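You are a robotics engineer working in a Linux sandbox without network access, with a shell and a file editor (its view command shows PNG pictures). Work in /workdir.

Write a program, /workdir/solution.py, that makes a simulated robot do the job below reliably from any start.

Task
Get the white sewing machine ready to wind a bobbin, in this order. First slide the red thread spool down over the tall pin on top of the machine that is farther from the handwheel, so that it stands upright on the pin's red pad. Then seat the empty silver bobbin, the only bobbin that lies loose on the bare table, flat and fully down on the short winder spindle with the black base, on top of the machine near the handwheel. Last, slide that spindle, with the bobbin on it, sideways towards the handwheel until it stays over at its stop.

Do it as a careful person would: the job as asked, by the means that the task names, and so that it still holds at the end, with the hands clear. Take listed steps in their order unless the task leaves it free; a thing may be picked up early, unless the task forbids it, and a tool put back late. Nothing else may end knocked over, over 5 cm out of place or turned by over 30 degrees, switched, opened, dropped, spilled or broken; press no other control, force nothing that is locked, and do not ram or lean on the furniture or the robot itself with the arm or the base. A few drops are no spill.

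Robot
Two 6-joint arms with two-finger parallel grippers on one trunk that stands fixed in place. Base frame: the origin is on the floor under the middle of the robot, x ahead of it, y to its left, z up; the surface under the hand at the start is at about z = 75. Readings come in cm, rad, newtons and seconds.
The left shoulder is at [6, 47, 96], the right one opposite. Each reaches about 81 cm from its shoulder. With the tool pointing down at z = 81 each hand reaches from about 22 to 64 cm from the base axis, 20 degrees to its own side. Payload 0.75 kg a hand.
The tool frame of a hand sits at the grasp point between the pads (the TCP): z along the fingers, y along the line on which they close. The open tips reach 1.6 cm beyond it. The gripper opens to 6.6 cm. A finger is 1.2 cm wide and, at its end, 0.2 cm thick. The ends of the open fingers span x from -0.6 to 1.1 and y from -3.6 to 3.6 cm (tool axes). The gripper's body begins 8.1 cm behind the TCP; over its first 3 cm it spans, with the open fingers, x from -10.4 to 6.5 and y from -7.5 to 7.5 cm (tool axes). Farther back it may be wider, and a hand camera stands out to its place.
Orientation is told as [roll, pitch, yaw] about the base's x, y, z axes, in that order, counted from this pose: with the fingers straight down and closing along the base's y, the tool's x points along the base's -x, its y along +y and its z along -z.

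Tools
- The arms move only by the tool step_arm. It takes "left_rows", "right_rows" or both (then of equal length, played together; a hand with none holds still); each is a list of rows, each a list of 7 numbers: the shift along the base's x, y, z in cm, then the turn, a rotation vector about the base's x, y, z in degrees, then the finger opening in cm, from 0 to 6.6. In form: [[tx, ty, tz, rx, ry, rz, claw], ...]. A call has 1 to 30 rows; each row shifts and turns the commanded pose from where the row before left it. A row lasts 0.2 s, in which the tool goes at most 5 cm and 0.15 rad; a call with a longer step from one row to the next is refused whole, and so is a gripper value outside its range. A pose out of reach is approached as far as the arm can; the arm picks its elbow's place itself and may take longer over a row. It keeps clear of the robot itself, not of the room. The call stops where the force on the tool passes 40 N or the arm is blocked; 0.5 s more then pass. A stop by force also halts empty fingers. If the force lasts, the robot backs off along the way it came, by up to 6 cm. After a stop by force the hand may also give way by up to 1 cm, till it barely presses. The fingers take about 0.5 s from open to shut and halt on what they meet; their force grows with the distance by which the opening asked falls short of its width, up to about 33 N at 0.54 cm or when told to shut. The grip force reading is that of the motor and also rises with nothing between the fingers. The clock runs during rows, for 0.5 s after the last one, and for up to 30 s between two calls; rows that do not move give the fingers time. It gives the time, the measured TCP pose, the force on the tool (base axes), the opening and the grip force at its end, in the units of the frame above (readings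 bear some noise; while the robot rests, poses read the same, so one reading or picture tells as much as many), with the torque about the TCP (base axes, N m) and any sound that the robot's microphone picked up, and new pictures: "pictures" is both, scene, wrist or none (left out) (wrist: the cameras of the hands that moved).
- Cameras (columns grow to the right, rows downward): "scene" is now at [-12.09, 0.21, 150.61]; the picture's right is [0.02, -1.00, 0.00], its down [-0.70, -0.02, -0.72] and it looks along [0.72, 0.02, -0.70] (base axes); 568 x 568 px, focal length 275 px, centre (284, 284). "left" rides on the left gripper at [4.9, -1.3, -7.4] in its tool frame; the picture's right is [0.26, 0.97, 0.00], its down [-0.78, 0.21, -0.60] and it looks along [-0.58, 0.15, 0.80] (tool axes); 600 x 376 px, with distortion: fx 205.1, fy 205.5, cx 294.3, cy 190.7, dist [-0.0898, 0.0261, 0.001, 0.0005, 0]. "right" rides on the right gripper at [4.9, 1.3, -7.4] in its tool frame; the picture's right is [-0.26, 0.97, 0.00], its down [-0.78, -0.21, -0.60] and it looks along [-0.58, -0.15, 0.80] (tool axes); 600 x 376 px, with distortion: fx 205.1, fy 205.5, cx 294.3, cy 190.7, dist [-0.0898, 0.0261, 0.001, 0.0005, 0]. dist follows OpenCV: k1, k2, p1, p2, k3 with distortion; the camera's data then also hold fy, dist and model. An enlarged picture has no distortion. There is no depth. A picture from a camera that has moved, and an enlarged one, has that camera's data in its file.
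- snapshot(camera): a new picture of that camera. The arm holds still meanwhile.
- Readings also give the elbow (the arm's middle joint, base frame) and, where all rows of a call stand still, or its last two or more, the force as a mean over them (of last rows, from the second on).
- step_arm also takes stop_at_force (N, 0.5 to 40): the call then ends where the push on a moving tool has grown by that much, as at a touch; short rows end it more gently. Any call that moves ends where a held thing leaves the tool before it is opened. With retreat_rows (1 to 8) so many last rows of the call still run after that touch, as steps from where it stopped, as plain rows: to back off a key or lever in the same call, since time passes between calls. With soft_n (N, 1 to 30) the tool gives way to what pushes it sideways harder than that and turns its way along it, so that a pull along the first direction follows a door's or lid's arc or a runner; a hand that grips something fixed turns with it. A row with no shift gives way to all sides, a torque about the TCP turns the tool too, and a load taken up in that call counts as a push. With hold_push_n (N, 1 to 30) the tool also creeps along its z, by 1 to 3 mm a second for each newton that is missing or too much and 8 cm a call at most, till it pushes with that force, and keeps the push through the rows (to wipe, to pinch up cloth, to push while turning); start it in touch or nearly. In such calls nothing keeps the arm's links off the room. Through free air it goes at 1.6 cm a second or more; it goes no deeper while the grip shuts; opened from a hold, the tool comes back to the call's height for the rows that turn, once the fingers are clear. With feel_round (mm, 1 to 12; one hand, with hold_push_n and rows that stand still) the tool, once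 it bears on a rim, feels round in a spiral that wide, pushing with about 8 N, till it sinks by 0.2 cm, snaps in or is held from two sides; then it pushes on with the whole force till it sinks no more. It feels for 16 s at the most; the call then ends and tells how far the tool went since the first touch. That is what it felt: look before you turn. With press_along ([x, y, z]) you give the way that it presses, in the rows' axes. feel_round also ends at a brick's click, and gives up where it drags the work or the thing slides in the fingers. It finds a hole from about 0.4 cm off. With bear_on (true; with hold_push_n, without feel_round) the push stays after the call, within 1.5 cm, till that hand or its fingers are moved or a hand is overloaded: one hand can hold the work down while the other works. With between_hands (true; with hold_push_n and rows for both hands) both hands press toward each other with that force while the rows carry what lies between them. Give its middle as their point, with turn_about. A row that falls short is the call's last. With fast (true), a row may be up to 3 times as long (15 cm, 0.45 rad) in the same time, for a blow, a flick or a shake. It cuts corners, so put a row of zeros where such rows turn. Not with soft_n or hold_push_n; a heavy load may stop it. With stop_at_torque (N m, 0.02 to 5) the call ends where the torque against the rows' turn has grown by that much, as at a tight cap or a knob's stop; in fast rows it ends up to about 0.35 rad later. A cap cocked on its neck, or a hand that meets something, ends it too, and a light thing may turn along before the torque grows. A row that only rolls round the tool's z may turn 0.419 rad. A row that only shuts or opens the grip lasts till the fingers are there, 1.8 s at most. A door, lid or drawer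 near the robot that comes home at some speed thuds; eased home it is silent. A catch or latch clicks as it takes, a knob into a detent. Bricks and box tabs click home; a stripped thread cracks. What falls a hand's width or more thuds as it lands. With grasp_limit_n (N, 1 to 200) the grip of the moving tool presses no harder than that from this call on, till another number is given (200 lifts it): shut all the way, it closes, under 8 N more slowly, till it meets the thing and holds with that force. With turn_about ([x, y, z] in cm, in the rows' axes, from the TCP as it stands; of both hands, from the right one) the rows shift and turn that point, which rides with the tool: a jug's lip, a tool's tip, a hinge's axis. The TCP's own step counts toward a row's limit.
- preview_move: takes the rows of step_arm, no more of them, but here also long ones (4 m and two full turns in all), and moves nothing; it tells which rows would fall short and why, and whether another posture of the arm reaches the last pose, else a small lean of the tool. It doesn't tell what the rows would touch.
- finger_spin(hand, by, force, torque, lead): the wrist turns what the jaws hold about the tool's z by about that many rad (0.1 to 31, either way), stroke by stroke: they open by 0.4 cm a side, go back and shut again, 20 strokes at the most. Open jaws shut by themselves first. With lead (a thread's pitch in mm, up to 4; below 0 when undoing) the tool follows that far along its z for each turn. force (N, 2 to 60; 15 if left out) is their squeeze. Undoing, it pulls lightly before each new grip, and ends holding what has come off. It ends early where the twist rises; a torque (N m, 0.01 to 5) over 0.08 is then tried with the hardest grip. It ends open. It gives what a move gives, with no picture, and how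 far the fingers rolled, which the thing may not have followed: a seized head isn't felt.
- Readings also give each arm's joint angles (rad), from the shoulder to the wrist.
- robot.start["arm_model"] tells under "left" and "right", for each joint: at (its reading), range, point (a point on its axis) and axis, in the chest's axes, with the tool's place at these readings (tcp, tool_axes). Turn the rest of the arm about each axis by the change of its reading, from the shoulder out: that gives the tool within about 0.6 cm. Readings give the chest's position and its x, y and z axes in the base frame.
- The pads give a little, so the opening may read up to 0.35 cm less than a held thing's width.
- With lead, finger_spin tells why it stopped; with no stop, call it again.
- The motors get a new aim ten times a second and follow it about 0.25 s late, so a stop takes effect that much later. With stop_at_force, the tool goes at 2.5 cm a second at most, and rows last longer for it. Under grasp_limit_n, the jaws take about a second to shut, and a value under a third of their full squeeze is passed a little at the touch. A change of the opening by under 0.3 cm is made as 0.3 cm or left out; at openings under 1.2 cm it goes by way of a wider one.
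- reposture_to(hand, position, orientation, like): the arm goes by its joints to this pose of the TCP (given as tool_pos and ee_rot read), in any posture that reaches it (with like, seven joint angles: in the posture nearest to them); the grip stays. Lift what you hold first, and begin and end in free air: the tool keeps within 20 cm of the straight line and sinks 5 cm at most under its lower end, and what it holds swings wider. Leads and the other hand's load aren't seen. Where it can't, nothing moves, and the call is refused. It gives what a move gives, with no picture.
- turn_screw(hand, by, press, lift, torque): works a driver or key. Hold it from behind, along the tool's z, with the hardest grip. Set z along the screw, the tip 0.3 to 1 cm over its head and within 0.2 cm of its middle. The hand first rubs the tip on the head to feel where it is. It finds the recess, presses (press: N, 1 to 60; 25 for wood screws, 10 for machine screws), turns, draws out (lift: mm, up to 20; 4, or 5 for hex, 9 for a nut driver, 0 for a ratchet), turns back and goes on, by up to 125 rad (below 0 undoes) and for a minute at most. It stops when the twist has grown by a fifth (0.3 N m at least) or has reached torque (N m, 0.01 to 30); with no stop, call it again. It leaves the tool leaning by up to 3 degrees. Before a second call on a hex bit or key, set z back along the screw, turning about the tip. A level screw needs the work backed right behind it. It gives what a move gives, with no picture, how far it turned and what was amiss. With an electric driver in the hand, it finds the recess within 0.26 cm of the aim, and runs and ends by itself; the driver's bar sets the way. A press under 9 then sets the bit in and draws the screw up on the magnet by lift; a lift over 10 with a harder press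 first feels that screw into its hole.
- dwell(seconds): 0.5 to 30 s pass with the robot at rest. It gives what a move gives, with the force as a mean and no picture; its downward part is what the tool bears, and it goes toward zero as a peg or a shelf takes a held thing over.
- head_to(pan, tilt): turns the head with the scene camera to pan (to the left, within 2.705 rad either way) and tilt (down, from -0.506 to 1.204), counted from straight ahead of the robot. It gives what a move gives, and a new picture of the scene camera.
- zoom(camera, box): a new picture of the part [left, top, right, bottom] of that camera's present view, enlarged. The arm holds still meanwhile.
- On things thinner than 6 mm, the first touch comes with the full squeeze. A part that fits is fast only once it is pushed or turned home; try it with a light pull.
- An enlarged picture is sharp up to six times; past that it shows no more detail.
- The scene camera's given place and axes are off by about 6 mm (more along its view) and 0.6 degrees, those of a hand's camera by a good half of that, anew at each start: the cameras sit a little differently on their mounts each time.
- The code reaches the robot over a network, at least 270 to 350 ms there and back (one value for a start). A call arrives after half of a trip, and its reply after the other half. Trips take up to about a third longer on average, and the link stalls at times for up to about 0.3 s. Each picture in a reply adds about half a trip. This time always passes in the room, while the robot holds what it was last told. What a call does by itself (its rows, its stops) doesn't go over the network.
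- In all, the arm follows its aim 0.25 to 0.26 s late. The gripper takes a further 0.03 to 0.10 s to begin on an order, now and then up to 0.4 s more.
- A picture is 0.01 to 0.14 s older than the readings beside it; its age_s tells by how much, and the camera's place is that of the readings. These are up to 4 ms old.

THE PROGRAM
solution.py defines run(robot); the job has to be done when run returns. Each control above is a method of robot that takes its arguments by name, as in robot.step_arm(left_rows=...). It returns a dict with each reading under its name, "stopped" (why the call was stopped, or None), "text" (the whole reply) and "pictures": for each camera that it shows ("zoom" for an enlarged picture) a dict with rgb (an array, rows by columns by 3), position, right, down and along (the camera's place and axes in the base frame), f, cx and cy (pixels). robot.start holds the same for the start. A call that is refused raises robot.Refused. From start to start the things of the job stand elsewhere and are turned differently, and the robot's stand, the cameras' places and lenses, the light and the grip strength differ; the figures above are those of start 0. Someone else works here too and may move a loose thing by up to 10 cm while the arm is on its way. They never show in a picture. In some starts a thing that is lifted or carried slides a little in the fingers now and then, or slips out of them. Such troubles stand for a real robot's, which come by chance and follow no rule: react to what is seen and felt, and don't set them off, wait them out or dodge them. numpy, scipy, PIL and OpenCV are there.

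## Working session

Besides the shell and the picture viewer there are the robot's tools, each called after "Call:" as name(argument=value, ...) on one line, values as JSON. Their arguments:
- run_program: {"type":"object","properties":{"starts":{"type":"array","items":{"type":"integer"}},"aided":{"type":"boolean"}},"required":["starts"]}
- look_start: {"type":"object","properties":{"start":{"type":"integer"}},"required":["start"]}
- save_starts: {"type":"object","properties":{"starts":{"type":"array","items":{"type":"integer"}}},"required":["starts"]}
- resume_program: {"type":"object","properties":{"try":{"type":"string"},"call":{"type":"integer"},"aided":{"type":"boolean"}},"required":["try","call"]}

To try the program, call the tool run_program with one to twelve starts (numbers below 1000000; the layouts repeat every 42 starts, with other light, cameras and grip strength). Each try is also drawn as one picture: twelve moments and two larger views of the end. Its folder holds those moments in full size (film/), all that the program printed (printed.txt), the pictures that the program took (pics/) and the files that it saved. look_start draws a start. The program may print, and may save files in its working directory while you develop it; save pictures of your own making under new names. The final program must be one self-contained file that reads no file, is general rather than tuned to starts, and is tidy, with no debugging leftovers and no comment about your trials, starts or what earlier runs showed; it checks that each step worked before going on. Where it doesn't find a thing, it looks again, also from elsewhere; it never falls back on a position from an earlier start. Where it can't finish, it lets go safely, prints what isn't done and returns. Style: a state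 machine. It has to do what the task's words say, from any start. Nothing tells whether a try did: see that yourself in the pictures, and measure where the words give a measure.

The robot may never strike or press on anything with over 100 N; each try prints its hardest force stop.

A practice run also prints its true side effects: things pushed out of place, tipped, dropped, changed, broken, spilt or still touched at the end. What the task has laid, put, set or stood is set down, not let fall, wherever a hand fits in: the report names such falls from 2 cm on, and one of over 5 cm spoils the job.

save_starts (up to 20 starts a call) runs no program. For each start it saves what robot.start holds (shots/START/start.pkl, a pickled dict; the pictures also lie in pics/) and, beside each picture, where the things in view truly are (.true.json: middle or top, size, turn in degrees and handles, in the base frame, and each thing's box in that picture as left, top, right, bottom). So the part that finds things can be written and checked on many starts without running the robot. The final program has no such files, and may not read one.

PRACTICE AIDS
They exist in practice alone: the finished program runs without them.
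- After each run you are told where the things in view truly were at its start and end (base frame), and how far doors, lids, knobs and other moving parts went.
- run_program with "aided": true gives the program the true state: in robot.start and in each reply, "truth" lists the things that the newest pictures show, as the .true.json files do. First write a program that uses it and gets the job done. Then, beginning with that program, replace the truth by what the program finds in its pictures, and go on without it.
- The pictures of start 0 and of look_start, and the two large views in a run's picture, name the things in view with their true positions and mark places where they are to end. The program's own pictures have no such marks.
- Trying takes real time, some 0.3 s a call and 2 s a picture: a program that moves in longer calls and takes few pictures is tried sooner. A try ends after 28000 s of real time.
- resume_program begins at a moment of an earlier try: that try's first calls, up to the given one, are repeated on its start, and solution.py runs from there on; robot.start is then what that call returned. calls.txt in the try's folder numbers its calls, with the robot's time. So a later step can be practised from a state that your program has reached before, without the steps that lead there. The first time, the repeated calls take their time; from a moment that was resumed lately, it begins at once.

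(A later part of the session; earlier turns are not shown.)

```bash
cd /workdir && sed -n 520,1010p solution.py
```

```text
    def trace(self, eye):
        rays = self.corners - eye
        rim = self.corners[ConvexHull(rays[:, :2] / rays[:, 2:]).vertices]
        points, tangents = [], []
        for a, b in zip(rim, np.roll(rim, 1, axis=0)):
            if max(a[2], b[2]) > 0:
                for t in np.linspace(0.08, 0.92, 4 + int(3 * np.linalg.norm(b - a))):
                    points.append(a + t * (b - a))
                    tangents.append(unit(b - a))
        points = np.array(points)
        return points, np.array(tangents), unit(self.corners.mean(0) - points)


def zoom_on(robot, camera, lens, pose, points):
    """An enlarged picture of those of the points that the camera has in view."""
    local = carry(inverse(pose), points)
    ahead = local[local[:, 2] > 0.5 * np.linalg.norm(local, axis=1)]
    flat = ahead[:, :2] / ahead[:, 2:] if len(ahead) else np.zeros((1, 2))
    k1, k2 = lens.get('dist', (0, 0))[:2]
    r2 = (flat ** 2).sum(1, keepdims=True)
    size = np.array(lens['rgb'].shape[1::-1], float)
    pixels = (lens['f'] * flat * (1 + k1 * r2 + k2 * r2 ** 2) + [lens['cx'], lens['cy']]).clip(0, size)
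    low, high = pixels.min(0), pixels.max(0)
    span = size * max(((high - low) / size).max(), 1 / 6)
    corner = ((low + high - span) / 2).clip(0, size - span)
    return robot.zoom(camera=camera, box=[*corner.tolist(), *(corner + span).tolist()])['pictures']['zoom']


class Head:
    def __init__(self, robot):
        self.robot, self.lens = robot, robot.start['pictures']['scene']

    def turn(self, pan, tilt):
        reply = self.robot.head_to(pan=float(np.clip(pan, -2.7, 2.7)), tilt=float(np.clip(tilt, -0.5, 1.2)))
        self.lens = reply['pictures']['scene']
        return self.lens

    def look(self, centre, radius, blockers=()):
        """An enlarged view round a place; the head turns to it if need be."""
        pose = camera_pose(self.lens)
        local = carry(inverse(pose), ball(centre, radius))
        if (self.lens['f'] * abs(local[:, :2]) > self.lens['cx'] * local[:, 2:]).any():
            sight = unit(centre - pose[:3, 3])
            pose = camera_pose(self.turn(heading(sight), -np.arcsin(sight[2])))
        picture = zoom_on(self.robot, 'scene', self.lens, pose, ball(centre, radius))
        return View(picture, camera_pose(picture), blockers)


class Arm:
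    """One arm with its hand and camera. Its poses are the read ones, turned by the twist that pictures reveal."""

    def __init__(self, robot, side):
        self.robot, self.side = robot, side
        self.sign = 1 if side == 'right' else -1
        self.shoulder = np.array([6.0, -47.0 * self.sign, 96.0])
        self.twist = frame()
        self.take(robot.start)
        self.aim, self.claw, self.heard = self.reading, min(self.gap, WIDE_OPEN), ''
        self.lens = robot.start['pictures'][side]
        self.mount = inverse(self.pose) @ camera_pose(self.lens)
        self.case = LENS_CASE.at(frame([5.36, 1.42 * self.sign, -8.04]))
        self.calibrated = False

    def take(self, reply):
        def reading(name):
            return reply[f'{self.side}_{name}']
        self.place = np.array(reading('tool_pos'), float)
        self.reading = frame(self.place, Rotation.from_euler('xyz', reading('ee_rot')).as_matrix() @ HAND_DOWN)
        self.joints = np.delete(reading('joint angles'), 2)
        self.gap = reading('finger_gap')
        self.force = np.array(reply.get(f'{self.side}_mean force', reading('force')), float)

    @property
    def pose(self):
        return self.reading @ self.twist

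    def is_holding(self):
        return self.claw == 0 and self.gap > 0.6

    # ---- kinematics

    def links(self, q):
        """The poses of the forearm and of the hand, as it would be read, at these joint angles."""
        upper = rot(self.sign * q[0] * Z) @ rot(q[1] * Y)
        forearm = frame(self.shoulder + upper @ [ELBOW_OFFSET, 0, UPPER_ARM], upper @ rot((q[2] - np.pi / 2) * Y))
        wrist = Rotation.from_euler('XYX', q[3:] * [self.sign, 1, self.sign]).as_matrix()
        return forearm, forearm @ frame(FOREARM * X, wrist @ WRIST_TO_TOOL) @ frame(HAND_LENGTH * Z)

    def solve(self, reading):
        """The joint angles that give a reading; None if it is too far off."""
        axes = reading[:3, :3]
        wrist = reading[:3, 3] - HAND_LENGTH * axes[:, 2] - self.shoulder
        upper, reach = np.hypot(UPPER_ARM, ELBOW_OFFSET), np.linalg.norm(wrist)
        if not 5 < reach < upper + FOREARM:
            return None
        rise = np.arcsin(wrist[2] / reach) + np.arccos((upper ** 2 + reach ** 2 - FOREARM ** 2) / (2 * upper * reach))
        dip = np.pi - rise - np.arccos((upper ** 2 + FOREARM ** 2 - reach ** 2) / (2 * upper * FOREARM))
        shoulder = np.pi / 2 - rise - np.arctan2(ELBOW_OFFSET, UPPER_ARM)
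        m = (rot(heading(wrist) * Z) @ rot(dip * Y)).T @ axes @ WRIST_TO_TOOL.T
        return np.array([self.sign * heading(wrist), shoulder, np.pi / 2 + dip - shoulder,
                         self.sign * np.arctan2(m[1, 0], -m[2, 0]), np.arccos(m[0, 0].clip(-1, 1)),
                         self.sign * np.arctan2(m[0, 1], m[0, 2])])

    def rates(self, q, point=(0, 0, 0)):
        """How a point of the hand shifts, and how the hand turns, with each joint."""
        hand, moves = self.links(q)[1], [self.links(q + 1e-4 * joint)[1] for joint in np.eye(6)]
        return (np.column_stack([carry(move - hand, point) for move in moves]) / 1e-4,
                np.column_stack([rotvec(move[:3, :3] @ hand[:3, :3].T) for move in moves]) / 1e-4)

    def slack(self):
        """How far base, shoulder and elbow trail their commands because they stick, or bear on something."""
        return -JOINT_GIVE * (self.force @ self.rates(self.joints, -HAND_LENGTH * Z)[0][:, :3])

    def commanded(self):
        q = self.solve(self.aim)
        return self.joints if q is None else q

    def posture(self, pose):
        return self.solve(pose @ self.twist.T)

    def hand_at(self, q):
        return self.links(q)[1] @ self.twist

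    def solids(self, q, gap, load=()):
        forearm, hand = self.links(q)
        return placed([*fingers(gap), *PALM, self.case, *load], hand @ self.twist) + [FOREARM_SOLID.at(forearm)]

    def resting(self, pitch=60 * DEG):
        """Joint angles with the hand high up by the shoulder, out of the head's way."""
        return self.solve(frame(self.shoulder + [22, -4 * self.sign, 24], tool_axes(pitch, 0)))

    # ---- moving

    def play(self, aims, rest=4):
        """Lead the commanded pose through these poses, one a row, and then keep still for some rows."""
        rows = [[*(b - a)[:3, 3].tolist(), *(rotvec(b[:3, :3] @ a[:3, :3].T) / DEG).tolist(), self.claw]
                for a, b in itertools.pairwise([self.aim, *aims])] + [[0.0] * 6 + [self.claw]] * rest
        for k in range(0, len(rows), 30):
            reply = self.robot.step_arm(**{f'{self.side}_rows': rows[k:k + 30]})
            self.take(reply)
            self.heard += str(reply.get('heard', ''))
            trouble = reply['stopped'] or next((key for key in reply if 'out of reach' in key), None)
            if trouble:
                self.aim = self.reading
                raise Setback(f'the {self.side} arm was held up: {trouble}')
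        self.aim = [self.aim, *aims][-1]

    def set_claw(self, opening):
        self.claw = float(opening)
        self.play([], 3)

    def swing_through(self, postures):
        """Go by the joints, through free air."""
        q, aims = self.commanded(), []
        for goal in postures:
            probes = [self.links(p)[1] for p in np.linspace(q, goal, 13)]
            paces = [max(np.linalg.norm((b - a)[:3, 3]) / 3.5, np.linalg.norm(rotvec(b[:3, :3] @ a[:3, :3].T)) / 0.12)
                     for a, b in itertools.pairwise(probes)]
            rows = max(abs(goal - q).max() / 0.13, len(paces) * max(paces))
            steps = np.convolve(np.ones(1 + int(rows)), np.ones(3))
            aims += [self.links(q + t * (goal - q))[1] for t in np.cumsum(steps) / steps.sum()]
            q = goal
        self.play(aims)
        if abs(self.joints - q).max() > 0.3:
            raise Setback(f'the {self.side} arm came to another posture')

    def glide(self, goal, pace=1.0):
        """Go straight towards a pose, `pace` cm a row, taking up the slack of each joint that has to move."""
        start, reading = self.pose, self.reading
        shift, turn = goal[:3, 3] - self.place, rotvec(goal[:3, :3] @ start[:3, :3].T)
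        count = 1 + int(max(np.linalg.norm(shift), 25 * np.linalg.norm(turn)) / pace)
        q, aims, play = self.posture(start), [], JOINT_GIVE * JOINT_FRICTION
        first = slack = self.slack().clip(-play, play)
        for t in np.arange(1, count + 1) / count:
            ahead = self.posture(shifted(turned(start, t * turn, self.place), t * shift))
            if ahead is None or abs(ahead - q).max() > 1.0:
                raise Setback(f'the {self.side} arm can\'t go that way')
            slack, q = (slack + 5 * (ahead - q)[:3]).clip(-play, play), ahead
            pose = self.links(q + np.append(slack - first, np.zeros(3)))[1]
            aims.append(frame((self.aim + pose - reading)[:3, 3], pose[:3, :3] @ reading[:3, :3].T @ self.aim[:3, :3]))
        self.play(aims)

    def nudge(self, shift, relax=(0, 0, 0)):
        """Add a small shift to the command, and let off these shares of the slack.

        The shoulder, which sticks the most, is spared at the cost of a slight turn of the hand.
        """
        q = self.commanded()
        shifts, turns = self.rates(q)
        ease = np.linalg.inv(np.diag([1, 60, 1, 3, 1, 1]) + 2 * turns.T @ turns)
        step = ease @ shifts.T @ np.linalg.solve(shifts @ ease @ shifts.T, shift)
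        step[:3] -= self.slack() * relax
        self.play([self.links(q + share * step)[1] for share in (0.5, 1)], 2)

    def settle(self, goal, across=0.1, upright=0.15, pace=1.0, tries=6):
        """Glide to a pose and correct until the readings agree with it; whether they do."""
        for _ in range(tries):
            if self.is_at(goal, across, upright):
                break
            self.glide(goal, pace)
        return self.is_at(goal, across, upright)

    def is_at(self, goal, across, upright):
        miss = goal[:3, 3] - self.place
        turn = np.linalg.norm(rotvec(goal[:3, :3] @ self.pose[:3, :3].T))
        return np.hypot(*miss[:2]) < across and abs(miss[2]) < upright and turn < 0.01 + across / 10

    # ---- seeing

    def look(self, points, blockers=()):
        pose = self.pose @ self.mount
        picture = zoom_on(self.robot, self.side, self.lens, pose, points)
        return View(picture, pose, [*placed(fingers(self.gap), self.pose), *blockers])

    def calibrate(self):
        """Find where the camera really sits, from where it sees the fingertips; whether that worked."""
        tips = Shape([Fingertip(side, self.gap) for side in (1, -1)], [], enough=55)
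        picture = zoom_on(self.robot, self.side, self.lens, self.mount,
                          np.vstack([ball([0.4, side * self.gap / 2, 0.6], 1.8) for side in (1, -1)]))
        view = View(picture, self.mount)
        guesses = [frame(depth * self.mount[:3, 2]) for depth in np.linspace(-1.2, 1.2, 9)]
        fit = view.matches(tips, guesses, Slack(1 * DEG, 0.5, view.eye), 0.1 * view.focal, self.mount[:3, 2])[0]
        if fit.quality > 0.6:
            self.mount, self.calibrated = inverse(fit.pose) @ self.mount, True
        return self.calibrated

    def untwist(self, turn):
        """Pictures showed that the hand is turned by this rotation vector from where it was thought to be."""
        self.twist = frame(axes=rot(self.reading[:3, :3].T @ turn)) @ self.twist


# ---------------------------------------------------------------- planning

PITCHES = np.array([12, 16, 20, 24, 28, 32, 36, 41, 46, 52, 60, 70, 80, 90, 105]) * DEG
SPINS = np.arange(36) * 10 * DEG
LOWEST_CORNER = np.array([0.9, 0.0, 1.6])
HOVER, LOOSE, CAMERA_DROP = 2.0, 0.9, 4.9

# The hand may come close to floors but keeps its distance from obstacles. It avoids the shunned poses, which led to
# a setback, and its camera should have a free view of the watched points.
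Room = namedtuple('Room', 'floors obstacles shunned watched', defaults=[()])
Move = namedtuple('Move', 'cost hand joints')
Plan = namedtuple('Plan', 'cost arm pick')


def hold_for(item, pitch, grip):
    """The pose of an upright thing in the tool frame, for a pitch of the tool and a grip."""
    axes = tool_axes(pitch, 0).T
    return frame(LOWEST_CORNER + axes @ [-grip[0], 0, item.half - grip[1]], axes)


def backed(hand, back, up=0.0):
    return shifted(hand, up * Z - back * hand[:3, 2])


def lookout(item, hand):
    """The hand raised over the post, and drawn back until its camera sees the seat past the held thing."""
    height, back = item.post_length + item.lookout, -level(heading(hand[:3, 2]))
    below_fingers = (height + item.half + 1.5) * -hand[2, 0]
    return shifted(hand, height * Z + back * max(0, below_fingers - CAMERA_DROP) / (back @ hand[:3, 0]))


def reaching_path(item, hand):
    """Stations of reaching for a thing, each a pose of the hand and an opening."""
    return [(pose, item.opening) for pose in (backed(hand, 8, 5), backed(hand, 3, 0.6), hand)]


def pick_path(item, hand):
    return [*reaching_path(item, hand), (shifted(hand, 6 * Z), 2 * item.radius)]


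def place_path(item, hand):
    """Stations of putting a thing on its post and leaving it there."""
    poses = [lookout(item, hand), shifted(hand, (item.post_length + HOVER) * Z), shifted(hand, item.post_length / 2 * Z)]
    return [(pose, 2 * item.radius) for pose in poses] + leaving_path(item, hand)


def set_down_path(item, hand):
    return [(shifted(hand, 6 * Z), 2 * item.radius), *leaving_path(item, hand)]


def leaving_path(item, hand):
    return [(pose, 2 * item.radius + LOOSE) for pose in (hand, backed(hand, 3, 1), backed(hand, 6, 4))]


def joint_distance(a, b):
    return np.linalg.norm((a - b) * [1, 1, 1, 0.5, 0.5, 0.3])


def strain(q):
    """How awkward a posture is: near a limit, stretched out, or twisted."""
    margin = np.minimum(q - JOINT_LOW, JOINT_HIGH - q).min()
    if margin < 0.05 or q[2] < 0.4:
        return np.inf
    return 12 * max(0, 0.33 - margin) ** 2 + 10 * max(0, 1.05 - q[2]) ** 2 + 0.04 * (q[3] ** 2 + q[5] ** 2)


def path_joints(arm, poses, near):
    """How strained the arm is along some poses, and its joint angles there."""
    path = list(itertools.takewhile(lambda q: q is not None, map(arm.posture, poses)))
    if len(path) < len(poses) or abs(np.diff(path, axis=0)).max(initial=0) > 1.2:
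        return np.inf, None
    return max(map(strain, path)) + (0 if near is None else 0.2 * joint_distance(path[-1], near)), np.array(path)


def crowding(arm, q, gap, room):
    """What a posture costs for coming near things, and for having them in the camera's way."""
    solids = arm.solids(q, gap)
    space = clearance(solids, room.obstacles, 2.0)
    if space < 0.15 or clearance(solids, room.floors, 0.5) < 0.1:
        return np.inf
    cost = 0.6 / space - 0.3
    if len(room.watched):
        eye = (arm.hand_at(q) @ arm.mount)[:3, 3]
        cost += 1.5 * np.any([solid.hides(eye, room.watched, 0.4) for solid in room.obstacles], axis=0).mean()
    return cost


def best_move(arm, hands, path, room, limit=np.inf, near=None):
    """Of some poses of the hand, the one whose path of stations is the easiest."""
    options = []
    for hand in hands:
        poses, gaps = zip(*path(hand))
        cost, joints = path_joints(arm, poses, near)
        cost += 0.7 * sum(np.linalg.norm((hand - old)[:3] * [7, 7, 7, 1]) < 4 for old in room.shunned)
        options.append((cost, hand, joints, gaps))
    best = Move(limit, None, None)
    for cost, hand, joints, gaps in sorted(options, key=lambda option: option[0]):
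        if cost >= best.cost:
            break
        worst = 0.0
        for k in np.argsort([arm.links(q)[1][2, 3] for q in joints]):
            worst = max(worst, crowding(arm, joints[k], gaps[k], room))
            if cost + worst >= best.cost:
                break
        else:
            best = Move(cost + worst, hand, joints)
    return best if best.hand is not None else None


def hands_round(pose, hold):
    """All poses of the hand, from above, that have a thing at `pose` in this hold, either end first."""
    ends = (frame(), frame(axes=rot(np.pi * X)))
    hands = [pose @ end @ frame(axes=rot(spin * Z)) @ inverse(hold) for end in ends for spin in SPINS]
    return [hand for hand in hands if hand[2, 2] < -0.15 and abs(hand[2, 1]) < 0.1]


def holds_for(item):
    """The ways to hold a thing, each with its cost, the best first."""
    options = sorted((6 * (pitch - item.pitch) ** 2 + 0.4 * k, pitch, grip)
                     for pitch in PITCHES for k, grip in enumerate(item.grips))
    return [(cost, hold_for(item, pitch, grip)) for cost, pitch, grip in options]


def watching(room, item, pose):
    return room._replace(watched=carry(pose, np.linspace(-item.half * Z, item.half * Z, 5)))


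def plan_transfer(arms, item, start, goal, goal_path, room, goal_room):
    """The easiest arm and pick to take a thing from `start` to `goal`, or None."""
    best, room = Plan(8.0, None, None), watching(room, item, start)
    for (cost, hold), arm in itertools.product(holds_for(item), arms):
        place = best_move(arm, hands_round(goal, hold), lambda hand: goal_path(item, hand), goal_room, best.cost - cost)
        pick = place and best_move(arm, hands_round(start, hold), lambda hand: pick_path(item, hand), room,
                                   best.cost - cost - place.cost, place.joints[0])
        if pick:
            best = Plan(cost + place.cost + pick.cost, arm, pick)
    return best if best.arm else None


def plan_shove(arms, item, start, shift, room):
    """The easiest arm and pick to move a thing on its post by a short shift, or None."""
    def path(hand):
        return reaching_path(item, hand) + leaving_path(item, shifted(hand, shift))

    best, room = Plan(8.0, None, None), watching(room, item, start)
    for (cost, hold), arm in itertools.product(holds_for(item), arms):
        pick = best_move(arm, hands_round(start, hold), path, room, best.cost - cost)
        if pick:
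            best = Plan(cost + pick.cost, arm, pick)
    return best if best.arm else None


def plan_look(arms, target, room):
    """An arm, and its joint angles, whose camera looks down on a place; None if there is none."""
    options = []
    for arm in arms:
        out = heading(target - arm.shoulder)
        turns = [tool_axes(pitch * DEG, out + aside * DEG) for pitch in (55, 70, 85) for aside in (-50, -25, 0, 25, 50)]
        hands = [frame(target - axes @ [-2, 0, distance], axes) for axes in turns for distance in (18, 26)]
        move = best_move(arm, hands, lambda hand: [(hand, WIDE_OPEN)], room, 3.0)
        if move:
            options.append((move.cost, arm, move.joints[0]))
    return min(options, key=lambda option: option[0])[1:] if options else None


def waypoints(arm, ends, chance):
    """Postures to pass through: first behind the ends, above them and nearer the shoulder, then scattered."""
    for hand in map(arm.hand_at, ends):
        out = heading(hand[:3, 3] - arm.shoulder)
        vias = [frame(hand[:3, 3] + rise * Z - closer * level(out), axes) for rise, closer, axes in
                itertools.product((7, 16, 28), (0, 12), (hand[:3, :3], tool_axes(60 * DEG, out)))]
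        yield from (q for q in map(arm.posture, [backed(hand, 6, 1), *vias]) if q is not None)
    while True:
        yield ends[0] + chance.uniform() * (ends[1] - ends[0]) + chance.normal(0, [0.3, 0.45, 0.35, 0.3, 0.5, 0.3])


def route(arm, goal, obstacles, load, air):
    """Postures to swing through so as to reach the joint angles `goal`, `air` cm clear of everything; or None."""
    def space(q):
        return clearance(arm.solids(q, max(arm.claw, arm.gap), load), obstacles, 4.0)

    def is_free(i, j):
        steps = np.linspace(nodes[i], nodes[j], 3 + int(abs(nodes[i] - nodes[j]) @ [14, 14, 12, 5, 6, 3]))
        places = np.array([arm.links(q)[1][:3, 3] for q in steps])
        wanted = np.min([spaces[k] - 0.3 + 0.15 * np.linalg.norm(places - places[end], axis=1)
                         for k, end in ((i, 0), (j, -1))], axis=0).clip(max=air)
        return all(space(q) >= least for q, least in zip(steps[1:-1], wanted[1:-1]))

    nodes, free = [arm.joints, goal], {}
    spaces = [space(q) for q in nodes]
    sides = [arm.hand_at(q)[1, 3] for q in nodes]
    low, high = [18, min(sides) - 15, TABLE + 9], [60, max(sides) + 15, 135]
    vias = waypoints(arm, nodes[:2], np.random.default_rng(0))
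    for count in (0, 60, 150, 400):
        for q in itertools.islice(vias, count):
            place = arm.hand_at(q)[:3, 3]
            if (min(*(q - JOINT_LOW), *(JOINT_HIGH - q)) > 0.1 and q[2] > 0.8 and (low < place).all()
                    and (place < high).all() and space(q) >= air):
                nodes.append(q)
                spaces.append(air)
        lengths = np.array([[0.3 + joint_distance(a, b) for b in nodes] for a in nodes])
        for _ in range(80):
            for edge in free:
                lengths[edge] *= free[edge]
            before = dijkstra(lengths, indices=1, return_predecessors=True)[1]
            path = [0]
            while before[path[-1]] >= 0:
                path.append(before[path[-1]])
            if len(path) == 1:
                break
            for i, j in itertools.pairwise(path):
                if (i, j) not in free:
                    free[i, j] = free[j, i] = is_free(i, j)
                if not free[i, j]:
                    break
            else:
                return [nodes[k] for k in path[1:]]
    return None


# ---------------------------------------------------------------- finding things in pictures

GOOD = 0.5
CELL = 10.0

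# In the machine's frame: where on the table and on the machine a loose thing is looked for, and how far back at most.
TABLE_CENTRES = [(x, y, TABLE - PAD_HEIGHT) for x, ys in ((-19, (-56, -28, 0, 28, 56)), (2, (-34, 42))) for y in ys]
LEDGES = [(-2, y, z) for z, ys in ((-0.1, (-10, 0, 10, 17)), (-21.4, (4, 12, 20))) for y in ys]
BACKMOST = 11.0


def machine_guesses(picture):
    """Poses of the machine that would explain two red spots at the height of its top, the likeliest first."""
    view = View(picture, camera_pose(picture))
    grid = np.stack(np.meshgrid(np.arange(20, 90, 0.25), np.arange(-90, 90, 0.25), PAD_HEIGHT), -1)[:, :, 0]
    redness = tones(view.sample(view.project(grid)))[..., 0]
    spots = cv2.GaussianBlur(redness, (0, 0), 3) - cv2.GaussianBlur(redness, (0, 0), 7)
    peaks = (spots == cv2.dilate(spots, np.ones((11, 11)))) & (spots > 0.04)
    pairs = [(min(s, t), frame(a, rot((heading(a - b) - np.pi / 2) * Z)))
             for (s, a), (t, b) in itertools.permutations(zip(spots[peaks], grid[peaks]), 2)
             if abs(np.linalg.norm(a - b) + PINS[1]) < 0.8]
    pairs.sort(key=lambda pair: -pair[0])
    return [pose for _, pose in pairs if pose[:2, 0] @ pose[:2, 3] > 0]


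def machine_in(view, guess, doubt, turn, pivot=None):
    """The fit of the machine's top in a view, for a guess that is `doubt` cm and `turn` rad off at the most."""
    middle = carry(guess, TOP_MIDDLE)
    depth = doubt / np.linalg.norm(middle - view.eye)
    guesses = [turned(pose, yaw * Z, middle) for yaw in (-turn, 0, turn) for pose in
               view.variants(TOP, guess, np.linspace(-depth, depth, 7), (-turn, -turn / 2, 0, turn / 2, turn))]
    reach = view.span(doubt, middle) + turn * view.focal
    return view.matches(TOP, guesses, Slack(turn, doubt, pivot), reach, tries=6, pulls=(8, 32))[0]


def item_in(view, item, guess, doubt):
    """The fit of an item in a hand's view, for a guess that is `doubt` cm off at the most."""
    depth = doubt / np.linalg.norm(guess[:3, 3] - view.eye) / 1.5
    guesses = view.variants(item.shape, guess, np.linspace(-depth, depth, 7),
```

```bash
cd /workdir && sed -n 1010,1528p solution.py
```

```text
    guesses = view.variants(item.shape, guess, np.linspace(-depth, depth, 7),
                            np.linspace(-1, 1, 5) * (2 + 1.5 * doubt) * DEG, (-5 * DEG, 0, 5 * DEG))
    return view.matches(item.shape, guesses, Slack(5 * DEG, 2.0), view.span(doubt, guess[:3, 3]), tries=8, pulls=(8, 20))[0]


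def on_post_in(view, item, machine):
    """The item's offset from its seat if the view shows it on its post, else None."""
    slides = (0, WINDER_TRAVEL / 2, WINDER_TRAVEL) if item is EMPTY_BOBBIN else (0,)
    slack = Slack(2 * DEG, [0.04, 0.2, 0.3], axes=machine[:3, :3])
    fit = max((view.refine(item.shape, item.on_post(machine, (0, -slid, height)), slack, 5)
               for slid in slides for height in np.arange(0, 1.3, 0.3)), key=lambda fit: fit.quality)
    return item.offset(machine, fit.pose) if is_item(view, item, fit, True) else None


def is_item(view, item, fit, on_post=False):
    """Whether a fit shows that very item: red thread on the spool, one clear hole in a loose bobbin."""
    if fit.quality < GOOD:
        return False
    if item is EMPTY_BOBBIN:
        return on_post or fit.quality + fit.support.get('hole', fit.quality) > 1.25
    axis = carry(fit.pose, np.linspace(-1.7 * Z, 1.7 * Z, 15))
    skin = axis + item.radius * unit(np.cross(np.cross(fit.pose[:3, 2], view.eye - axis), fit.pose[:3, 2]))
    skin = skin[view.shows(skin)]
    if not len(skin):
        return False
    red, green, blue = view.sample(view.project(skin)).T + 4
    return np.mean((red > 1.6 * np.maximum(green, blue)) & (green < 1.5 * blue)) > 0.35


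def stances(item, spot, fallen):
    """The ways in which the item may rest on a spot."""
    lying = [frame(spot + item.radius * Z, rot(level(a) * np.pi / 2)) for a in np.arange(12) * np.pi / 12]
    return [frame(spot + item.half * Z)] + (lying if fallen else [])


def resting_fits(view, shape, item, spots, fallen):
    """The best fit of a thing that rests near each of the spots, the best of all first."""
    slack = Slack(np.array([1.2, 1.2, 15]) * DEG, [1.5, 1.5, 0.6])
    fits = [view.matches(shape, stances(item, spot, fallen), slack, view.span(0.7 * CELL, spot), Z)[0] for spot in spots]
    return sorted(fits, key=lambda fit: -fit.quality)


def patch(centre):
    """Spots that together cover a square round a place."""
    return centre + CELL * np.array([(i, j, 0) for i in (-1, 0, 1) for j in (-1, 0, 1)])


def at_rest(pose):
    """The small turn that makes a thing at this pose stand exactly upright, or lie exactly level."""
    axis = pose[:3, 2]
    return swing(axis, np.sign(axis[2]) * Z if abs(axis[2]) > 0.7 else unit(axis * [1, 1, 0]))


def grounded(item, pose, pivot, floors):
    """A seen pose, brought to rest by a turn about the pivot and a shift along the line to it."""
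    pose = turned(pose, at_rest(pose), pivot)
    line = pose[:3, 3] - pivot
    return shifted(pose, line * min(floors + item.rest_height(pose) - pose[2, 3], key=abs) / line[2])


def clutter(view, spot):
    """How much the table's colour varies round a spot."""
    points = spot + np.array(list(itertools.product(*[np.linspace(-4, 4, 17)] * 2, [0])))
    return tones(view.sample(view.project(points[:, None]))).std(0).sum()


# ---------------------------------------------------------------- the job

MOST_ROUNDS, MOST_SETBACKS, SETBACKS_PER_HOLD = 24, 30, 5
SEATED = 0.12
TILT, LANDING = 6 * DEG, 0.15
NEAR, ENTERED, CAUGHT = 0.18, -0.12, -0.7


class Job:
    """A state machine: each state does one step, checks it, and returns the next state."""

    def __init__(self, robot):
        self.head, self.arms = Head(robot), [Arm(robot, side) for side in ('left', 'right')]
        self.troubles = (Setback, robot.Refused, ValueError)
        self.machine = None          # its pose as the head sees it
        self.mounted = {}            # the items on their posts, with their offsets from the seats
        self.neighbours = []         # other things that stand near the item
        self.last_seen = {}
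        self.upset = set()           # the items that may have fallen or toppled
        self.misses, self.shunned = [], []       # where the item was looked for in vain; hand poses that failed
        self.item = self.pose = None             # what is being worked on, and where the head sees it
        self.arm = self.hold = self.hand = None  # who does it, the item's pose in its hand, the hand's goal
        self.site = None             # the machine's pose as that hand's camera sees it
        self.taken = None            # the hand's pose when it took the item
        self.relaying = False        # whether the item is to change hands on the table
        self.in_close = False        # whether the hand is in among things
        self.rounds = self.setbacks = self.setbacks_at_pick = 0

    def run(self):
        state = self.survey
        while state and self.setbacks < MOST_SETBACKS + 8:
            try:
                state = state()
            except self.troubles as trouble:
                print(f'{state.__name__}: {trouble}')
                self.setbacks += 1
                state = self.recover
        print('Not done: ' + '; '.join(self.undone()) if self.undone() else 'The machine is ready to wind a bobbin.')

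    def undone(self):
        steps = {'the red spool on its pin': self.is_seated(RED_SPOOL),
                 'the bobbin on the winder': self.is_seated(EMPTY_BOBBIN),
                 'the winder over at its stop': self.slid() > WINDER_TRAVEL - 0.15}
        return [step for step, done in steps.items() if not done]

    def is_seated(self, item):
        return item in self.mounted and self.mounted[item][2] < SEATED

    def slid(self):
        return -self.mounted[EMPTY_BOBBIN][1] if EMPTY_BOBBIN in self.mounted else 0.0

    # ---- the surroundings

    def room(self, target=None):
        """What is in the way, but for the post that `target` goes on."""
        posts = [post for post in (*PIN_SOLIDS, SPINDLE_SOLID) if not (target and post is target.post)]
        loads = [item.body(item.on_post(frame(), at)) for item, at in self.mounted.items() if item is not target]
        obstacles = placed([*MACHINE_BODY, *MACHINE_FITTINGS, *posts, *loads], self.machine) + TRUNK + self.neighbours
        return Room([TABLE_TOP, MACHINE_TOP.at(self.machine)], obstacles, self.shunned)

    def blockers(self):
        """What may hide a loose thing from a camera."""
        return placed(MACHINE_BODY, self.machine) + TRUNK[:1]

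    def travel(self, arm, joints):
        other, = (each for each in self.arms if each is not arm)
        floors, obstacles, *_ = self.room()
        obstacles += [*floors, BEHIND_MACHINE.at(self.machine), *other.solids(other.joints, other.gap)]
        load = [self.item.body(self.hold)] if arm.is_holding() else []
        for air in (3.5, 2.4, 1.3):
            postures = route(arm, joints, obstacles, load, air)
            if postures:
                return arm.swing_through(postures)
        raise Setback(f'no free way for the {arm.side} arm')

    def park(self, arm):
        if abs(arm.joints - arm.resting()).max() > 0.1:
            self.travel(arm, arm.resting())

    def plan_mounting(self, pose):
        return plan_transfer(self.arms, self.item, pose, self.item.on_post(self.machine), place_path,
                             self.room(), self.room(self.item))

    def plan_relay(self):
        """Plan to put the item where an arm that reaches its post can take it up."""
        for spot in self.bare_spots():
            pose = frame(spot + self.item.half * Z)
            plan = self.plan_mounting(pose) and plan_transfer(self.arms, self.item, self.pose, pose, set_down_path,
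                                                              self.room(), self.room())
            if plan:
                self.relaying = True
                return plan
        return None

    def plan_set_down(self):
        """The hand's pose that puts the held item on the table; at worst the pose in which it was taken."""
        arm, item = self.arm, self.item
        origin = self.pose[:3, 3] - item.rest_height(self.pose) * Z
        for spot in ([] if self.relaying else [origin]) + self.bare_spots():
            for pose in stances(item, spot + 0.3 * Z, True):
                move = best_move(arm, hands_round(pose, self.hold), lambda hand: set_down_path(item, hand), self.room(),
                                 limit=3.0, near=arm.joints)
                if move and (not self.relaying or self.plan_mounting(frame(spot + item.half * Z))):
                    return move.hand
        return self.taken

    def bare_spots(self):
        """Places on the table in front of the machine, the barest first."""
        spots = carry(self.machine, list(itertools.product((-26, -21, -16), np.arange(-15, 16, 5), [TABLE - PAD_HEIGHT])))
        view = self.head.look(spots.mean(0), 22, self.blockers())
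        return sorted(spots[view.shows(spots)], key=lambda spot: clutter(view, spot))

    # ---- looking for the item

    def search(self, near):
        """Poses at which the item is seen to rest, near a place first. The hands look where the head finds none."""
        centres = sorted(carry(self.machine, TABLE_CENTRES), key=lambda centre: np.linalg.norm(centre - near))
        yield from self.head_look(patch(near))
        if self.item in self.upset:
            yield from self.head_look(carry(self.machine, LEDGES))
        yield from self.close_look(patch(near))
        for look, centre in itertools.product((self.head_look, self.close_look), centres):
            yield from look(patch(centre))

    def head_look(self, spots):
        item, view = self.item, self.head.look(spots.mean(0), 20, self.blockers())
        for fit in resting_fits(view, item.shape, item, spots, item in self.upset):
            if is_item(view, item, fit):
                yield grounded(item, turned(fit.pose, at_rest(fit.pose), fit.pose[:3, 3]), view.eye, spots[:, 2])

    def close_look(self, spots):
        item, look = self.item, plan_look(self.arms, spots.mean(0), self.room())
        if not look:
            return
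        self.arm, joints = look
        self.arm.claw = WIDE_OPEN
        self.travel(self.arm, joints)
        view, place = self.arm.look(np.vstack([ball(spot, 5) for spot in spots])), self.arm.place
        self.park(self.arm)
        for rough in resting_fits(view, item.shape, item, spots, item in self.upset)[:4]:
            fit = item_in(view, item, rough.pose, 3.0)
            if is_item(view, item, fit):
                yield grounded(item, fit.pose, place, spots[:, 2])

    def note_neighbours(self):
        place = np.append(self.pose[:2, 3], TABLE)
        view = self.head.look(place, 18, self.blockers())
        fits = resting_fits(view, ANY_SPOOL, RED_SPOOL, patch(place), False)
        self.neighbours = [RED_SPOOL.body(fit.pose) for fit in fits
                           if fit.quality > GOOD and np.linalg.norm((fit.pose - self.pose)[:2, 3]) > 2]

    # ---- what the working hand sees

    def sight_item(self, pose, doubt):
        """The resting item's pose for this hand, near the given one."""
        arm, item = self.arm, self.item
        neighbours = placed(self.neighbours, frame((pose - self.pose)[:3, 3])) if doubt < 2 else ()
        view = arm.look(item.surroundings(pose, doubt), neighbours)
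        fit = item_in(view, item, pose, doubt)
        fit = max(fit, item_in(view, item, fit.pose, 0.8), key=lambda fit: fit.quality)
        if not is_item(view, item, fit, item in self.mounted):
            self.misses.append(self.pose[:3, 3])
            raise Setback(f'the {item.name} isn\'t where it was')
        turn = at_rest(fit.pose)
        arm.untwist(turn)
        seen = turned(fit.pose, turn, arm.place)
        axis = seen[:3, 2] * np.sign(seen[:3, 2] @ pose[:3, 2])
        return frame(seen[:3, 3], rot(swing(pose[:3, 2], axis)) @ pose[:3, :3])

    def sight_hold(self):
        """Look at how the item sits in the fingers; whether that is as was thought."""
        arm, item = self.arm, self.item
        if not arm.is_holding():
            raise Setback(f'the {item.name} isn\'t in the hand')
        pose, axes = arm.pose @ self.hold, arm.pose[:3, :3]
        view = arm.look(item.surroundings(pose, 1.2))
        slack = Slack(np.array([3, 10, 3]) * DEG, [0.5, 0.2, 0.5], arm.place, axes)
        for tilts in (np.arange(-12, 13, 4), np.arange(-87, 88, 6)):
            guesses = [turned(guess, tilt * DEG * axes[:, 1], pose[:3, 3]) for tilt in tilts
                       for guess in view.variants(item.shape, pose, np.linspace(-0.1, 0.1, 7))]
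            fit = view.matches(item.shape, guesses, slack, view.span(1.2, pose[:3, 3]), view.pose[:3, 2], 6, (8, 20))[0]
            if fit.quality > GOOD + 0.1:
                break
        if fit.quality < GOOD:
            raise Unclear(f'the {item.name} can\'t be made out in the hand')
        return self.note_hold(fit.pose)

    def note_hold(self, pose):
        old, seen = self.hold, inverse(self.arm.pose) @ pose
        turn = swing(old[:3, 2], seen[:3, 2] * np.sign(seen[:3, 2] @ old[:3, 2]))
        self.hold = frame(seen[:3, 3], rot(turn) @ old[:3, :3])
        return np.linalg.norm(turn) < 4 * DEG and np.linalg.norm((seen - old)[:3, 3]) < 0.3

    def note_site(self, fit):
        if fit.quality < GOOD:
            raise Unclear('the machine\'s top can\'t be made out')
        turn = rotvec(self.machine[:3, :3] @ fit.pose[:3, :3].T)
        self.arm.untwist(turn)
        self.site = turned(fit.pose, turn, self.arm.place)

    def site_view(self, points):
        loads = [item.body(item.on_post(self.site, at)) for item, at in self.mounted.items() if item is not self.item]
        return self.arm.look(points, loads)

    def measure(self):
        """Where the held item's foot is from the tip of its post, from one picture of both."""
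        arm, item = self.arm, self.item
        pose = arm.pose @ self.hold
        view = self.site_view(np.vstack([item.surroundings(pose, 0.3), ball(carry(self.site, item.seat), 2.0)]))
        held = view.refine(item.shape, pose, Slack(3 * DEG, 0.2))
        if held.quality < GOOD or not self.note_hold(held.pose):
            raise Setback(f'the {item.name} has shifted in the hand')
        view.blockers.append(item.body(held.pose))
        slack, guesses = Slack(1 * DEG, 0.3, held.pose[:3, 3]), view.variants(TOP, self.site, (-0.02, 0, 0.02))
        fits = [view.refine(TOP_FROM_NEAR, guess, slack, 13) for guess in guesses]
        fits += view.matches(TOP_FROM_NEAR, guesses, slack, view.span(0.6, pose[:3, 3]), pulls=(20,))
        self.note_site(max(fits, key=lambda fit: fit.quality))
        return self.foot()

    def foot(self):
        return self.site[:3, :3] @ self.item.offset(self.site, self.arm.pose @ self.hold) - self.item.post_length * Z

    def hand_over_post(self, foot, tilt=(0, 0, 0)):
        """The hand's pose that has the item's foot there, from the post's tip, and the item upright but for a tilt."""
        axis = self.hand[:3, :3] @ self.hold[:3, 2]
        hand = frame(axes=rot(tilt) @ rot(swing(axis, np.sign(axis[2]) * Z)) @ self.hand[:3, :3])
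        tip = self.item.post_length * Z - self.item.offset(self.site, hand @ self.hold)
        return shifted(hand, self.site[:3, :3] @ tip + foot)

    def back_off(self):
        """Let go, and draw the hand back from what it is near."""
        arm, self.in_close = self.arm, False
        if arm.claw == 0:
            arm.nudge(np.zeros(3), relax=(1, 1, 1))
            arm.set_claw(2 * self.item.radius + LOOSE)
        with contextlib.suppress(Setback):
            arm.glide(backed(arm.pose, 3, 1))
        arm.glide(backed(arm.pose, 3, 3))

    # ---- the states

    def survey(self):
        """Raise the hands, check their cameras, and find the machine."""
        for arm in self.arms:
            arm.claw = WIDE_OPEN
            for pitch in (60 * DEG, 35 * DEG, 10 * DEG):
                if not arm.calibrated:
                    arm.swing_through([arm.resting(pitch)])
                    arm.calibrate()
        for pan in (0, -0.5, 0.5):
            for guess in machine_guesses(self.head.lens if pan == 0 else self.head.turn(pan, 0.7))[:5]:
                fit = machine_in(self.head.look(carry(guess, TOP_MIDDLE), 10), guess, 5.0, 4 * DEG)
                if fit.quality > GOOD:
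                    self.machine = frame([*fit.pose[:2, 3], PAD_HEIGHT], rot(heading(fit.pose[:3, 0]) * Z))
                    return self.inspect
        raise Setback('no sewing machine in sight')

    def inspect(self):
        """With the arms out of the way, see how far the job has got and choose what comes next."""
        for arm in self.arms:
            self.park(arm)
        view = self.head.look(carry(self.machine, TOP_MIDDLE), 10)
        top = machine_in(view, self.machine, 2.5, 1.5 * DEG)
        offsets = {item: on_post_in(view, item, top.pose) for item in (RED_SPOOL, EMPTY_BOBBIN)}
        self.mounted = {item: offset for item, offset in offsets.items() if offset is not None}
        self.rounds += 1
        if not self.undone() or self.rounds > MOST_ROUNDS or self.setbacks >= MOST_SETBACKS:
            return None
        self.item = EMPTY_BOBBIN if self.is_seated(RED_SPOOL) else RED_SPOOL
        if self.item not in self.mounted:
            return self.find
        self.pose = self.item.on_post(self.machine, self.mounted[self.item])
        self.neighbours = placed(STOP_POST.solids, self.machine)
        return self.approach

    def find(self):
        item = self.item
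        near = self.last_seen.get(item, carry(self.machine, [*item.first_look, 0]))
        for pose in self.search(np.append(near[:2], TABLE)):
            place = pose[:3, 3]
            missed = sum(np.linalg.norm(place - at) < 2 for at in self.misses)
            if carry(inverse(self.machine), place)[0] < BACKMOST and missed < 3:
                self.pose, self.last_seen[item] = pose, place
                self.note_neighbours()
                return self.approach
        self.misses = []
        self.upset.add(item)
        raise Setback(f'the {item.name} is nowhere to be seen')

    def approach(self):
        """Choose the arm and its grip for what is to be done with the item, and bring the hand near it."""
        item, self.relaying = self.item, False
        if item in self.mounted:
            goal = item.on_post(self.machine, -WINDER_TRAVEL * self.is_seated(item) * Y)
            plan = plan_shove(self.arms, item, self.pose, (goal - self.pose)[:3, 3], self.room(item))
        else:
            plan = self.plan_mounting(self.pose) or self.plan_relay()
        if not plan:
            self.misses.append(self.pose[:3, 3])
            raise Setback(f'the {item.name} is out of reach')
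        self.arm, self.hand = plan.arm, plan.pick.hand
        self.arm.claw = item.opening
        self.travel(self.arm, plan.pick.joints[0])
        return self.grasp

    def grasp(self):
        """Close in on the item under the hand's camera, and take it."""
        arm, item = self.arm, self.item
        self.hold = inverse(self.hand) @ self.pose
        pose = self.sight_item(self.sight_item(self.pose, 4.5), 0.8)
        self.in_close = True
        for back, up, leeway in ((3, 1.2, 0.3), (0.3, 0.3, 0.15), (0, 0, 0.1)):
            arm.settle(backed(pose @ inverse(self.hold), back, up), leeway, leeway, 5 * leeway)
            pose = self.sight_item(pose, 0.5 + 2 * leeway)
        self.hold, self.misses, self.setbacks_at_pick = inverse(arm.pose) @ pose, [], self.setbacks
        self.upset.add(item)
        self.taken = arm.pose
        arm.set_claw(0)
        if item in self.mounted:
            with contextlib.suppress(Unclear):
                self.sight_hold()
            self.site = shifted(self.machine, (pose - self.pose)[:3, 3])
            return self.slide if self.is_seated(item) else self.lower
        self.sight_hold()
        arm.glide(shifted(arm.pose, 6 * Z))
        self.in_close = False
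        return self.set_down if self.relaying else self.carry

    def carry(self):
        """Bring the item above its post, and find the post with the hand's camera."""
        arm, item = self.arm, self.item
        self.sight_hold()
        move = best_move(arm, hands_round(item.on_post(self.machine), self.hold), lambda hand: place_path(item, hand),
                         self.room(item), near=arm.joints)
        if not move:
            return self.set_down
        self.hand, self.site = move.hand, self.machine
        self.travel(arm, move.joints[0])
        if not self.sight_hold():
            raise Setback(f'the {item.name} has shifted in the hand')
        view = self.site_view(ball(carry(self.site, TOP_MIDDLE), 9))
        view.blockers.append(item.body(arm.pose @ self.hold))
        self.note_site(machine_in(view, self.site, 3.0, 5 * DEG, arm.place))
        return self.thread

    def thread(self):
        """Land the item, tilted, just beside the post's middle, and draw it across until the tip drops into its hole.

        It is drawn along the jaws, in which it can't tip, and away from the handwheel, so that the winder stays put.
        """
        arm, item = self.arm, self.item
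        side = unit(self.hand[:3, 1] * [1, 1, 0])
        side *= -1 if side @ self.site[:3, 1] > 0 else 1
        self.in_close, stalls, draws, last = True, 0, 0, np.inf
        arm.settle(self.hand_over_post(0.25 * self.foot() + 1.7 * Z), 0.5, 0.8, 1.5)
        self.measure()
        arm.settle(self.hand_over_post(LANDING * side + 1.6 * Z, TILT * np.cross(Z, side)), 0.25, 0.5, 0.5)
        for _ in range(50):
            foot = self.measure()
            gap, flat, along = foot[2], foot * [1, 1, 0], foot @ side
            stalls, last = stalls + 1 if gap < NEAR and last - gap < 0.03 else 0, gap
            if gap > NEAR:
                miss = LANDING * side - flat
                drop = np.clip(0.4 * gap + 0.1, 0.2, 0.6) if np.linalg.norm(miss) < 0.12 + 0.4 * gap else 0
                arm.nudge(0.6 * miss - drop * Z, relax=(0, 0.5, 0))
            elif np.linalg.norm(flat) > 0.45 or draws > 16:
                break
            elif gap < ENTERED:
                arm.nudge(-0.2 * Z, relax=(0.7, 0, 0))
                return self.lower
            elif stalls < 2:
                arm.nudge(-0.5 * (flat - along * side) - 0.2 * Z, relax=(0, 0.5 * (gap > NEAR / 2), 0))
            elif along < -0.12:
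                break
            else:
                draws += 1
                arm.nudge(-0.5 * (flat - along * side) - 0.1 * side - 0.05 * (draws < 4) * Z)
        raise Setback(f'the {item.name} missed its post')

    def lower(self):
        """Right the item, and let it down the post until the seat bears it."""
        arm, item = self.arm, self.item
        stalls, last = 0, np.inf
        for _ in range(20):
            gap = (self.foot() if item in self.mounted else self.measure())[2]
            if gap > ENTERED / 3:
                raise Setback(f'the {item.name} came off its post')
            if gap < CAUGHT:
                self.mounted[item] = (gap + item.post_length) * Z
            stalls, last = stalls + 1 if last - gap < 0.08 else 0, gap
            if stalls >= (2 if gap + item.post_length < 0.3 else 5):
                break
            arm.glide(self.hand_over_post((gap - np.clip(0.5 * (gap + item.post_length), 0.35, 0.9)) * Z), 0.25)
        if item not in self.mounted:
            raise Setback(f'the {item.name} sticks on the tip of its post')
        self.shunned = []
        return self.release

    def slide(self):
        """Move the winder, by the bobbin on it, towards the handwheel until it snaps over."""
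        arm, way = self.arm, -self.machine[:3, 1]
        start, arm.heard, since_click = arm.place, '', 0
        for _ in range(20):
            moved, since_click = arm.place - start, since_click + ('click' in arm.heard)
            if since_click > 2 or self.slid() + moved @ way > WINDER_TRAVEL - 0.08 * since_click:
                break
            arm.nudge(0.15 * way - 0.4 * (moved - (moved @ way) * way))
        self.mounted[self.item] = -WINDER_TRAVEL * Y
        return self.release

    def set_down(self):
        """Put the held item on the table, for the other hand or for a new grip."""
        arm, item = self.arm, self.item
        with contextlib.suppress(Unclear):
            self.sight_hold()
        hand = self.plan_set_down()
        self.travel(arm, arm.posture(shifted(hand, 6 * Z)))
        self.in_close, self.last_seen[item], stalls = True, (hand @ self.hold)[:3, 3], 0
        arm.settle(shifted(hand, 2 * Z), 0.4, 0.4)
        while stalls < 2 and arm.place[2] > hand[2, 3] - 2.3:
            height = arm.place[2]
            arm.glide(frame([*hand[:2, 3], height - 0.35], hand[:3, :3]), 0.2)
            sunk = height - arm.place[2]
            stalls = stalls + 1 + (arm.force[2] > 15) if sunk < 0.1 + 0.005 * arm.force[2] else 0
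        return self.release

    def release(self):
        self.back_off()
        return self.inspect

    def recover(self):
        """Get clear after a setback, and go on from what the hand still holds."""
        arm, giving_up = self.arm, self.setbacks >= MOST_SETBACKS
        if self.machine is None:
            return None if giving_up else self.survey
        if self.hand is not None:
            self.shunned.append(self.hand)
        if arm and arm.claw == 0:
            arm.set_claw(0)
            if not arm.is_holding():
                arm.claw, self.last_seen[self.item] = 2 * self.item.radius + LOOSE, arm.place
        if not arm or not arm.is_holding() or self.item in self.mounted:
            return self.release if self.in_close else self.inspect
        if self.in_close:
            self.in_close = False
            arm.glide(shifted(arm.pose, 3 * Z), 0.5)
        if giving_up or self.relaying or self.setbacks - self.setbacks_at_pick > SETBACKS_PER_HOLD:
            return self.set_down
        return self.carry


def run(robot):
    Job(robot).run()
```

```bash
cd /workdir && ls runs | tail -30; d=$(ls -d runs/035*start439); ls $d $d/pics | head -120; cat $d/printed.txt; sed -n 1,80p $d/calls.txt | cut -c1-200
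```

```text
033_start268
033_start273
033_start276
033_start277
033_start280
033_start281
033_start282
033_start283
033_start288
033_start291
034_start291
034_start310
034_start318
034_start324
034_start333
034_start352
034_start375
034_start417
035_start432
035_start433
035_start434
035_start435
035_start437
035_start438
035_start439
035_start440
035_start442
035_start443
035_start446
035_start447
runs/035_start439:
calls.txt
film
film.png
pics
printed.txt
solution.py

runs/035_start439/pics:
000_left.json
000_left.png
000_right.json
000_right.png
000_scene.json
000_scene.png
002_zoom.json
002_zoom.png
005_zoom.json
005_zoom.png
006_zoom.json
006_zoom.png
007_zoom.json
007_zoom.png
008_zoom.json
008_zoom.png
009_zoom.json
009_zoom.png
012_zoom.json
012_zoom.png
015_zoom.json
015_zoom.png
016_zoom.json
016_zoom.png
017_zoom.json
017_zoom.png
020_zoom.json
020_zoom.png
023_zoom.json
023_zoom.png
024_zoom.json
024_zoom.png
025_zoom.json
025_zoom.png
028_zoom.json
028_zoom.png
029_zoom.json
029_zoom.png
032_zoom.json
032_zoom.png
038_zoom.json
038_zoom.png
039_zoom.json
039_zoom.png
042_zoom.json
042_zoom.png
044_zoom.json
044_zoom.png
046_zoom.json
046_zoom.png
047_zoom.json
047_zoom.png
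048_zoom.json
048_zoom.png
049_zoom.json
049_zoom.png
050_zoom.json
050_zoom.png
051_scene.json
051_scene.png
052_zoom.json
052_zoom.png
054_zoom.json
054_zoom.png
057_scene.json
057_scene.png
058_zoom.json
058_zoom.png
061_zoom.json
061_zoom.png
062_zoom.json
062_zoom.png
065_zoom.json
065_zoom.png
068_zoom.json
068_zoom.png
077_zoom.json
077_zoom.png
080_zoom.json
080_zoom.png
082_zoom.json
082_zoom.png
085_zoom.json
085_zoom.png
086_zoom.json
086_zoom.png
088_zoom.json
088_zoom.png
090_zoom.json
090_zoom.png
093_zoom.json
093_zoom.png
095_zoom.json
095_zoom.png
097_zoom.json
097_zoom.png
099_zoom.json
099_zoom.png
102_zoom.json
102_zoom.png
104_zoom.json
104_zoom.png
106_zoom.json
106_zoom.png
108_zoom.json
108_zoom.png
110_zoom.json
110_zoom.png
113_zoom.json
113_zoom.png
115_zoom.json
grasp: the red spool isn't where it was
grasp: the red spool isn't where it was
grasp: the red spool isn't where it was
thread: the bobbin has shifted in the hand
The machine is ready to wind a bobbin.
1 2.9 s step_arm
2 3.2 s zoom
3 6.5 s step_arm
4 6.8 s zoom
5 7.4 s zoom
6 9.3 s zoom
7 10.7 s zoom
8 11.3 s zoom
9 18.9 s step_arm
10 19.2 s zoom
11 27.0 s step_arm
12 27.3 s zoom
13 28.8 s zoom
14 29.4 s zoom
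15 37.4 s step_arm
16 37.8 s zoom
17 45.5 s step_arm
18 45.8 s zoom
19 47.2 s zoom
20 47.8 s zoom
21 55.8 s step_arm
22 56.2 s zoom
23 57.9 s zoom
24 61.7 s step_arm
25 62.0 s zoom
26 65.6 s step_arm
27 68.4 s step_arm
28 74.8 s step_arm
29 75.2 s zoom
30 76.5 s zoom
31 80.5 s step_arm
32 80.8 s zoom
33 84.6 s step_arm
34 87.1 s zoom
35 87.8 s zoom
36 88.4 s zoom
37 89.1 s zoom
38 89.7 s zoom
39 90.4 s zoom
40 92.8 s head_to
41 93.3 s zoom
42 97.5 s step_arm
43 97.8 s zoom
44 101.8 s step_arm
45 104.9 s head_to
46 105.4 s zoom
47 114.2 s step_arm
48 114.6 s zoom
49 116.3 s zoom
50 120.7 s step_arm
51 121.0 s zoom
52 124.9 s step_arm
53 126.7 s step_arm
54 127.0 s zoom
55 130.3 s step_arm
56 132.1 s step_arm
57 133.9 s step_arm
58 135.7 s step_arm
59 137.6 s step_arm
60 139.4 s step_arm
61 139.7 s zoom
62 142.5 s step_arm
63 142.8 s zoom
64 147.0 s step_arm
65 147.3 s zoom
66 154.9 s step_arm
67 155.2 s zoom
68 156.0 s zoom
69 159.3 s step_arm
70 159.6 s zoom
71 162.6 s step_arm
72 162.9 s zoom
73 164.8 s step_arm
74 165.3 s zoom
75 167.2 s step_arm
76 167.6 s zoom
77 169.5 s step_arm
78 169.8 s zoom
79 171.8 s step_arm
80 172.1 s zoom
```

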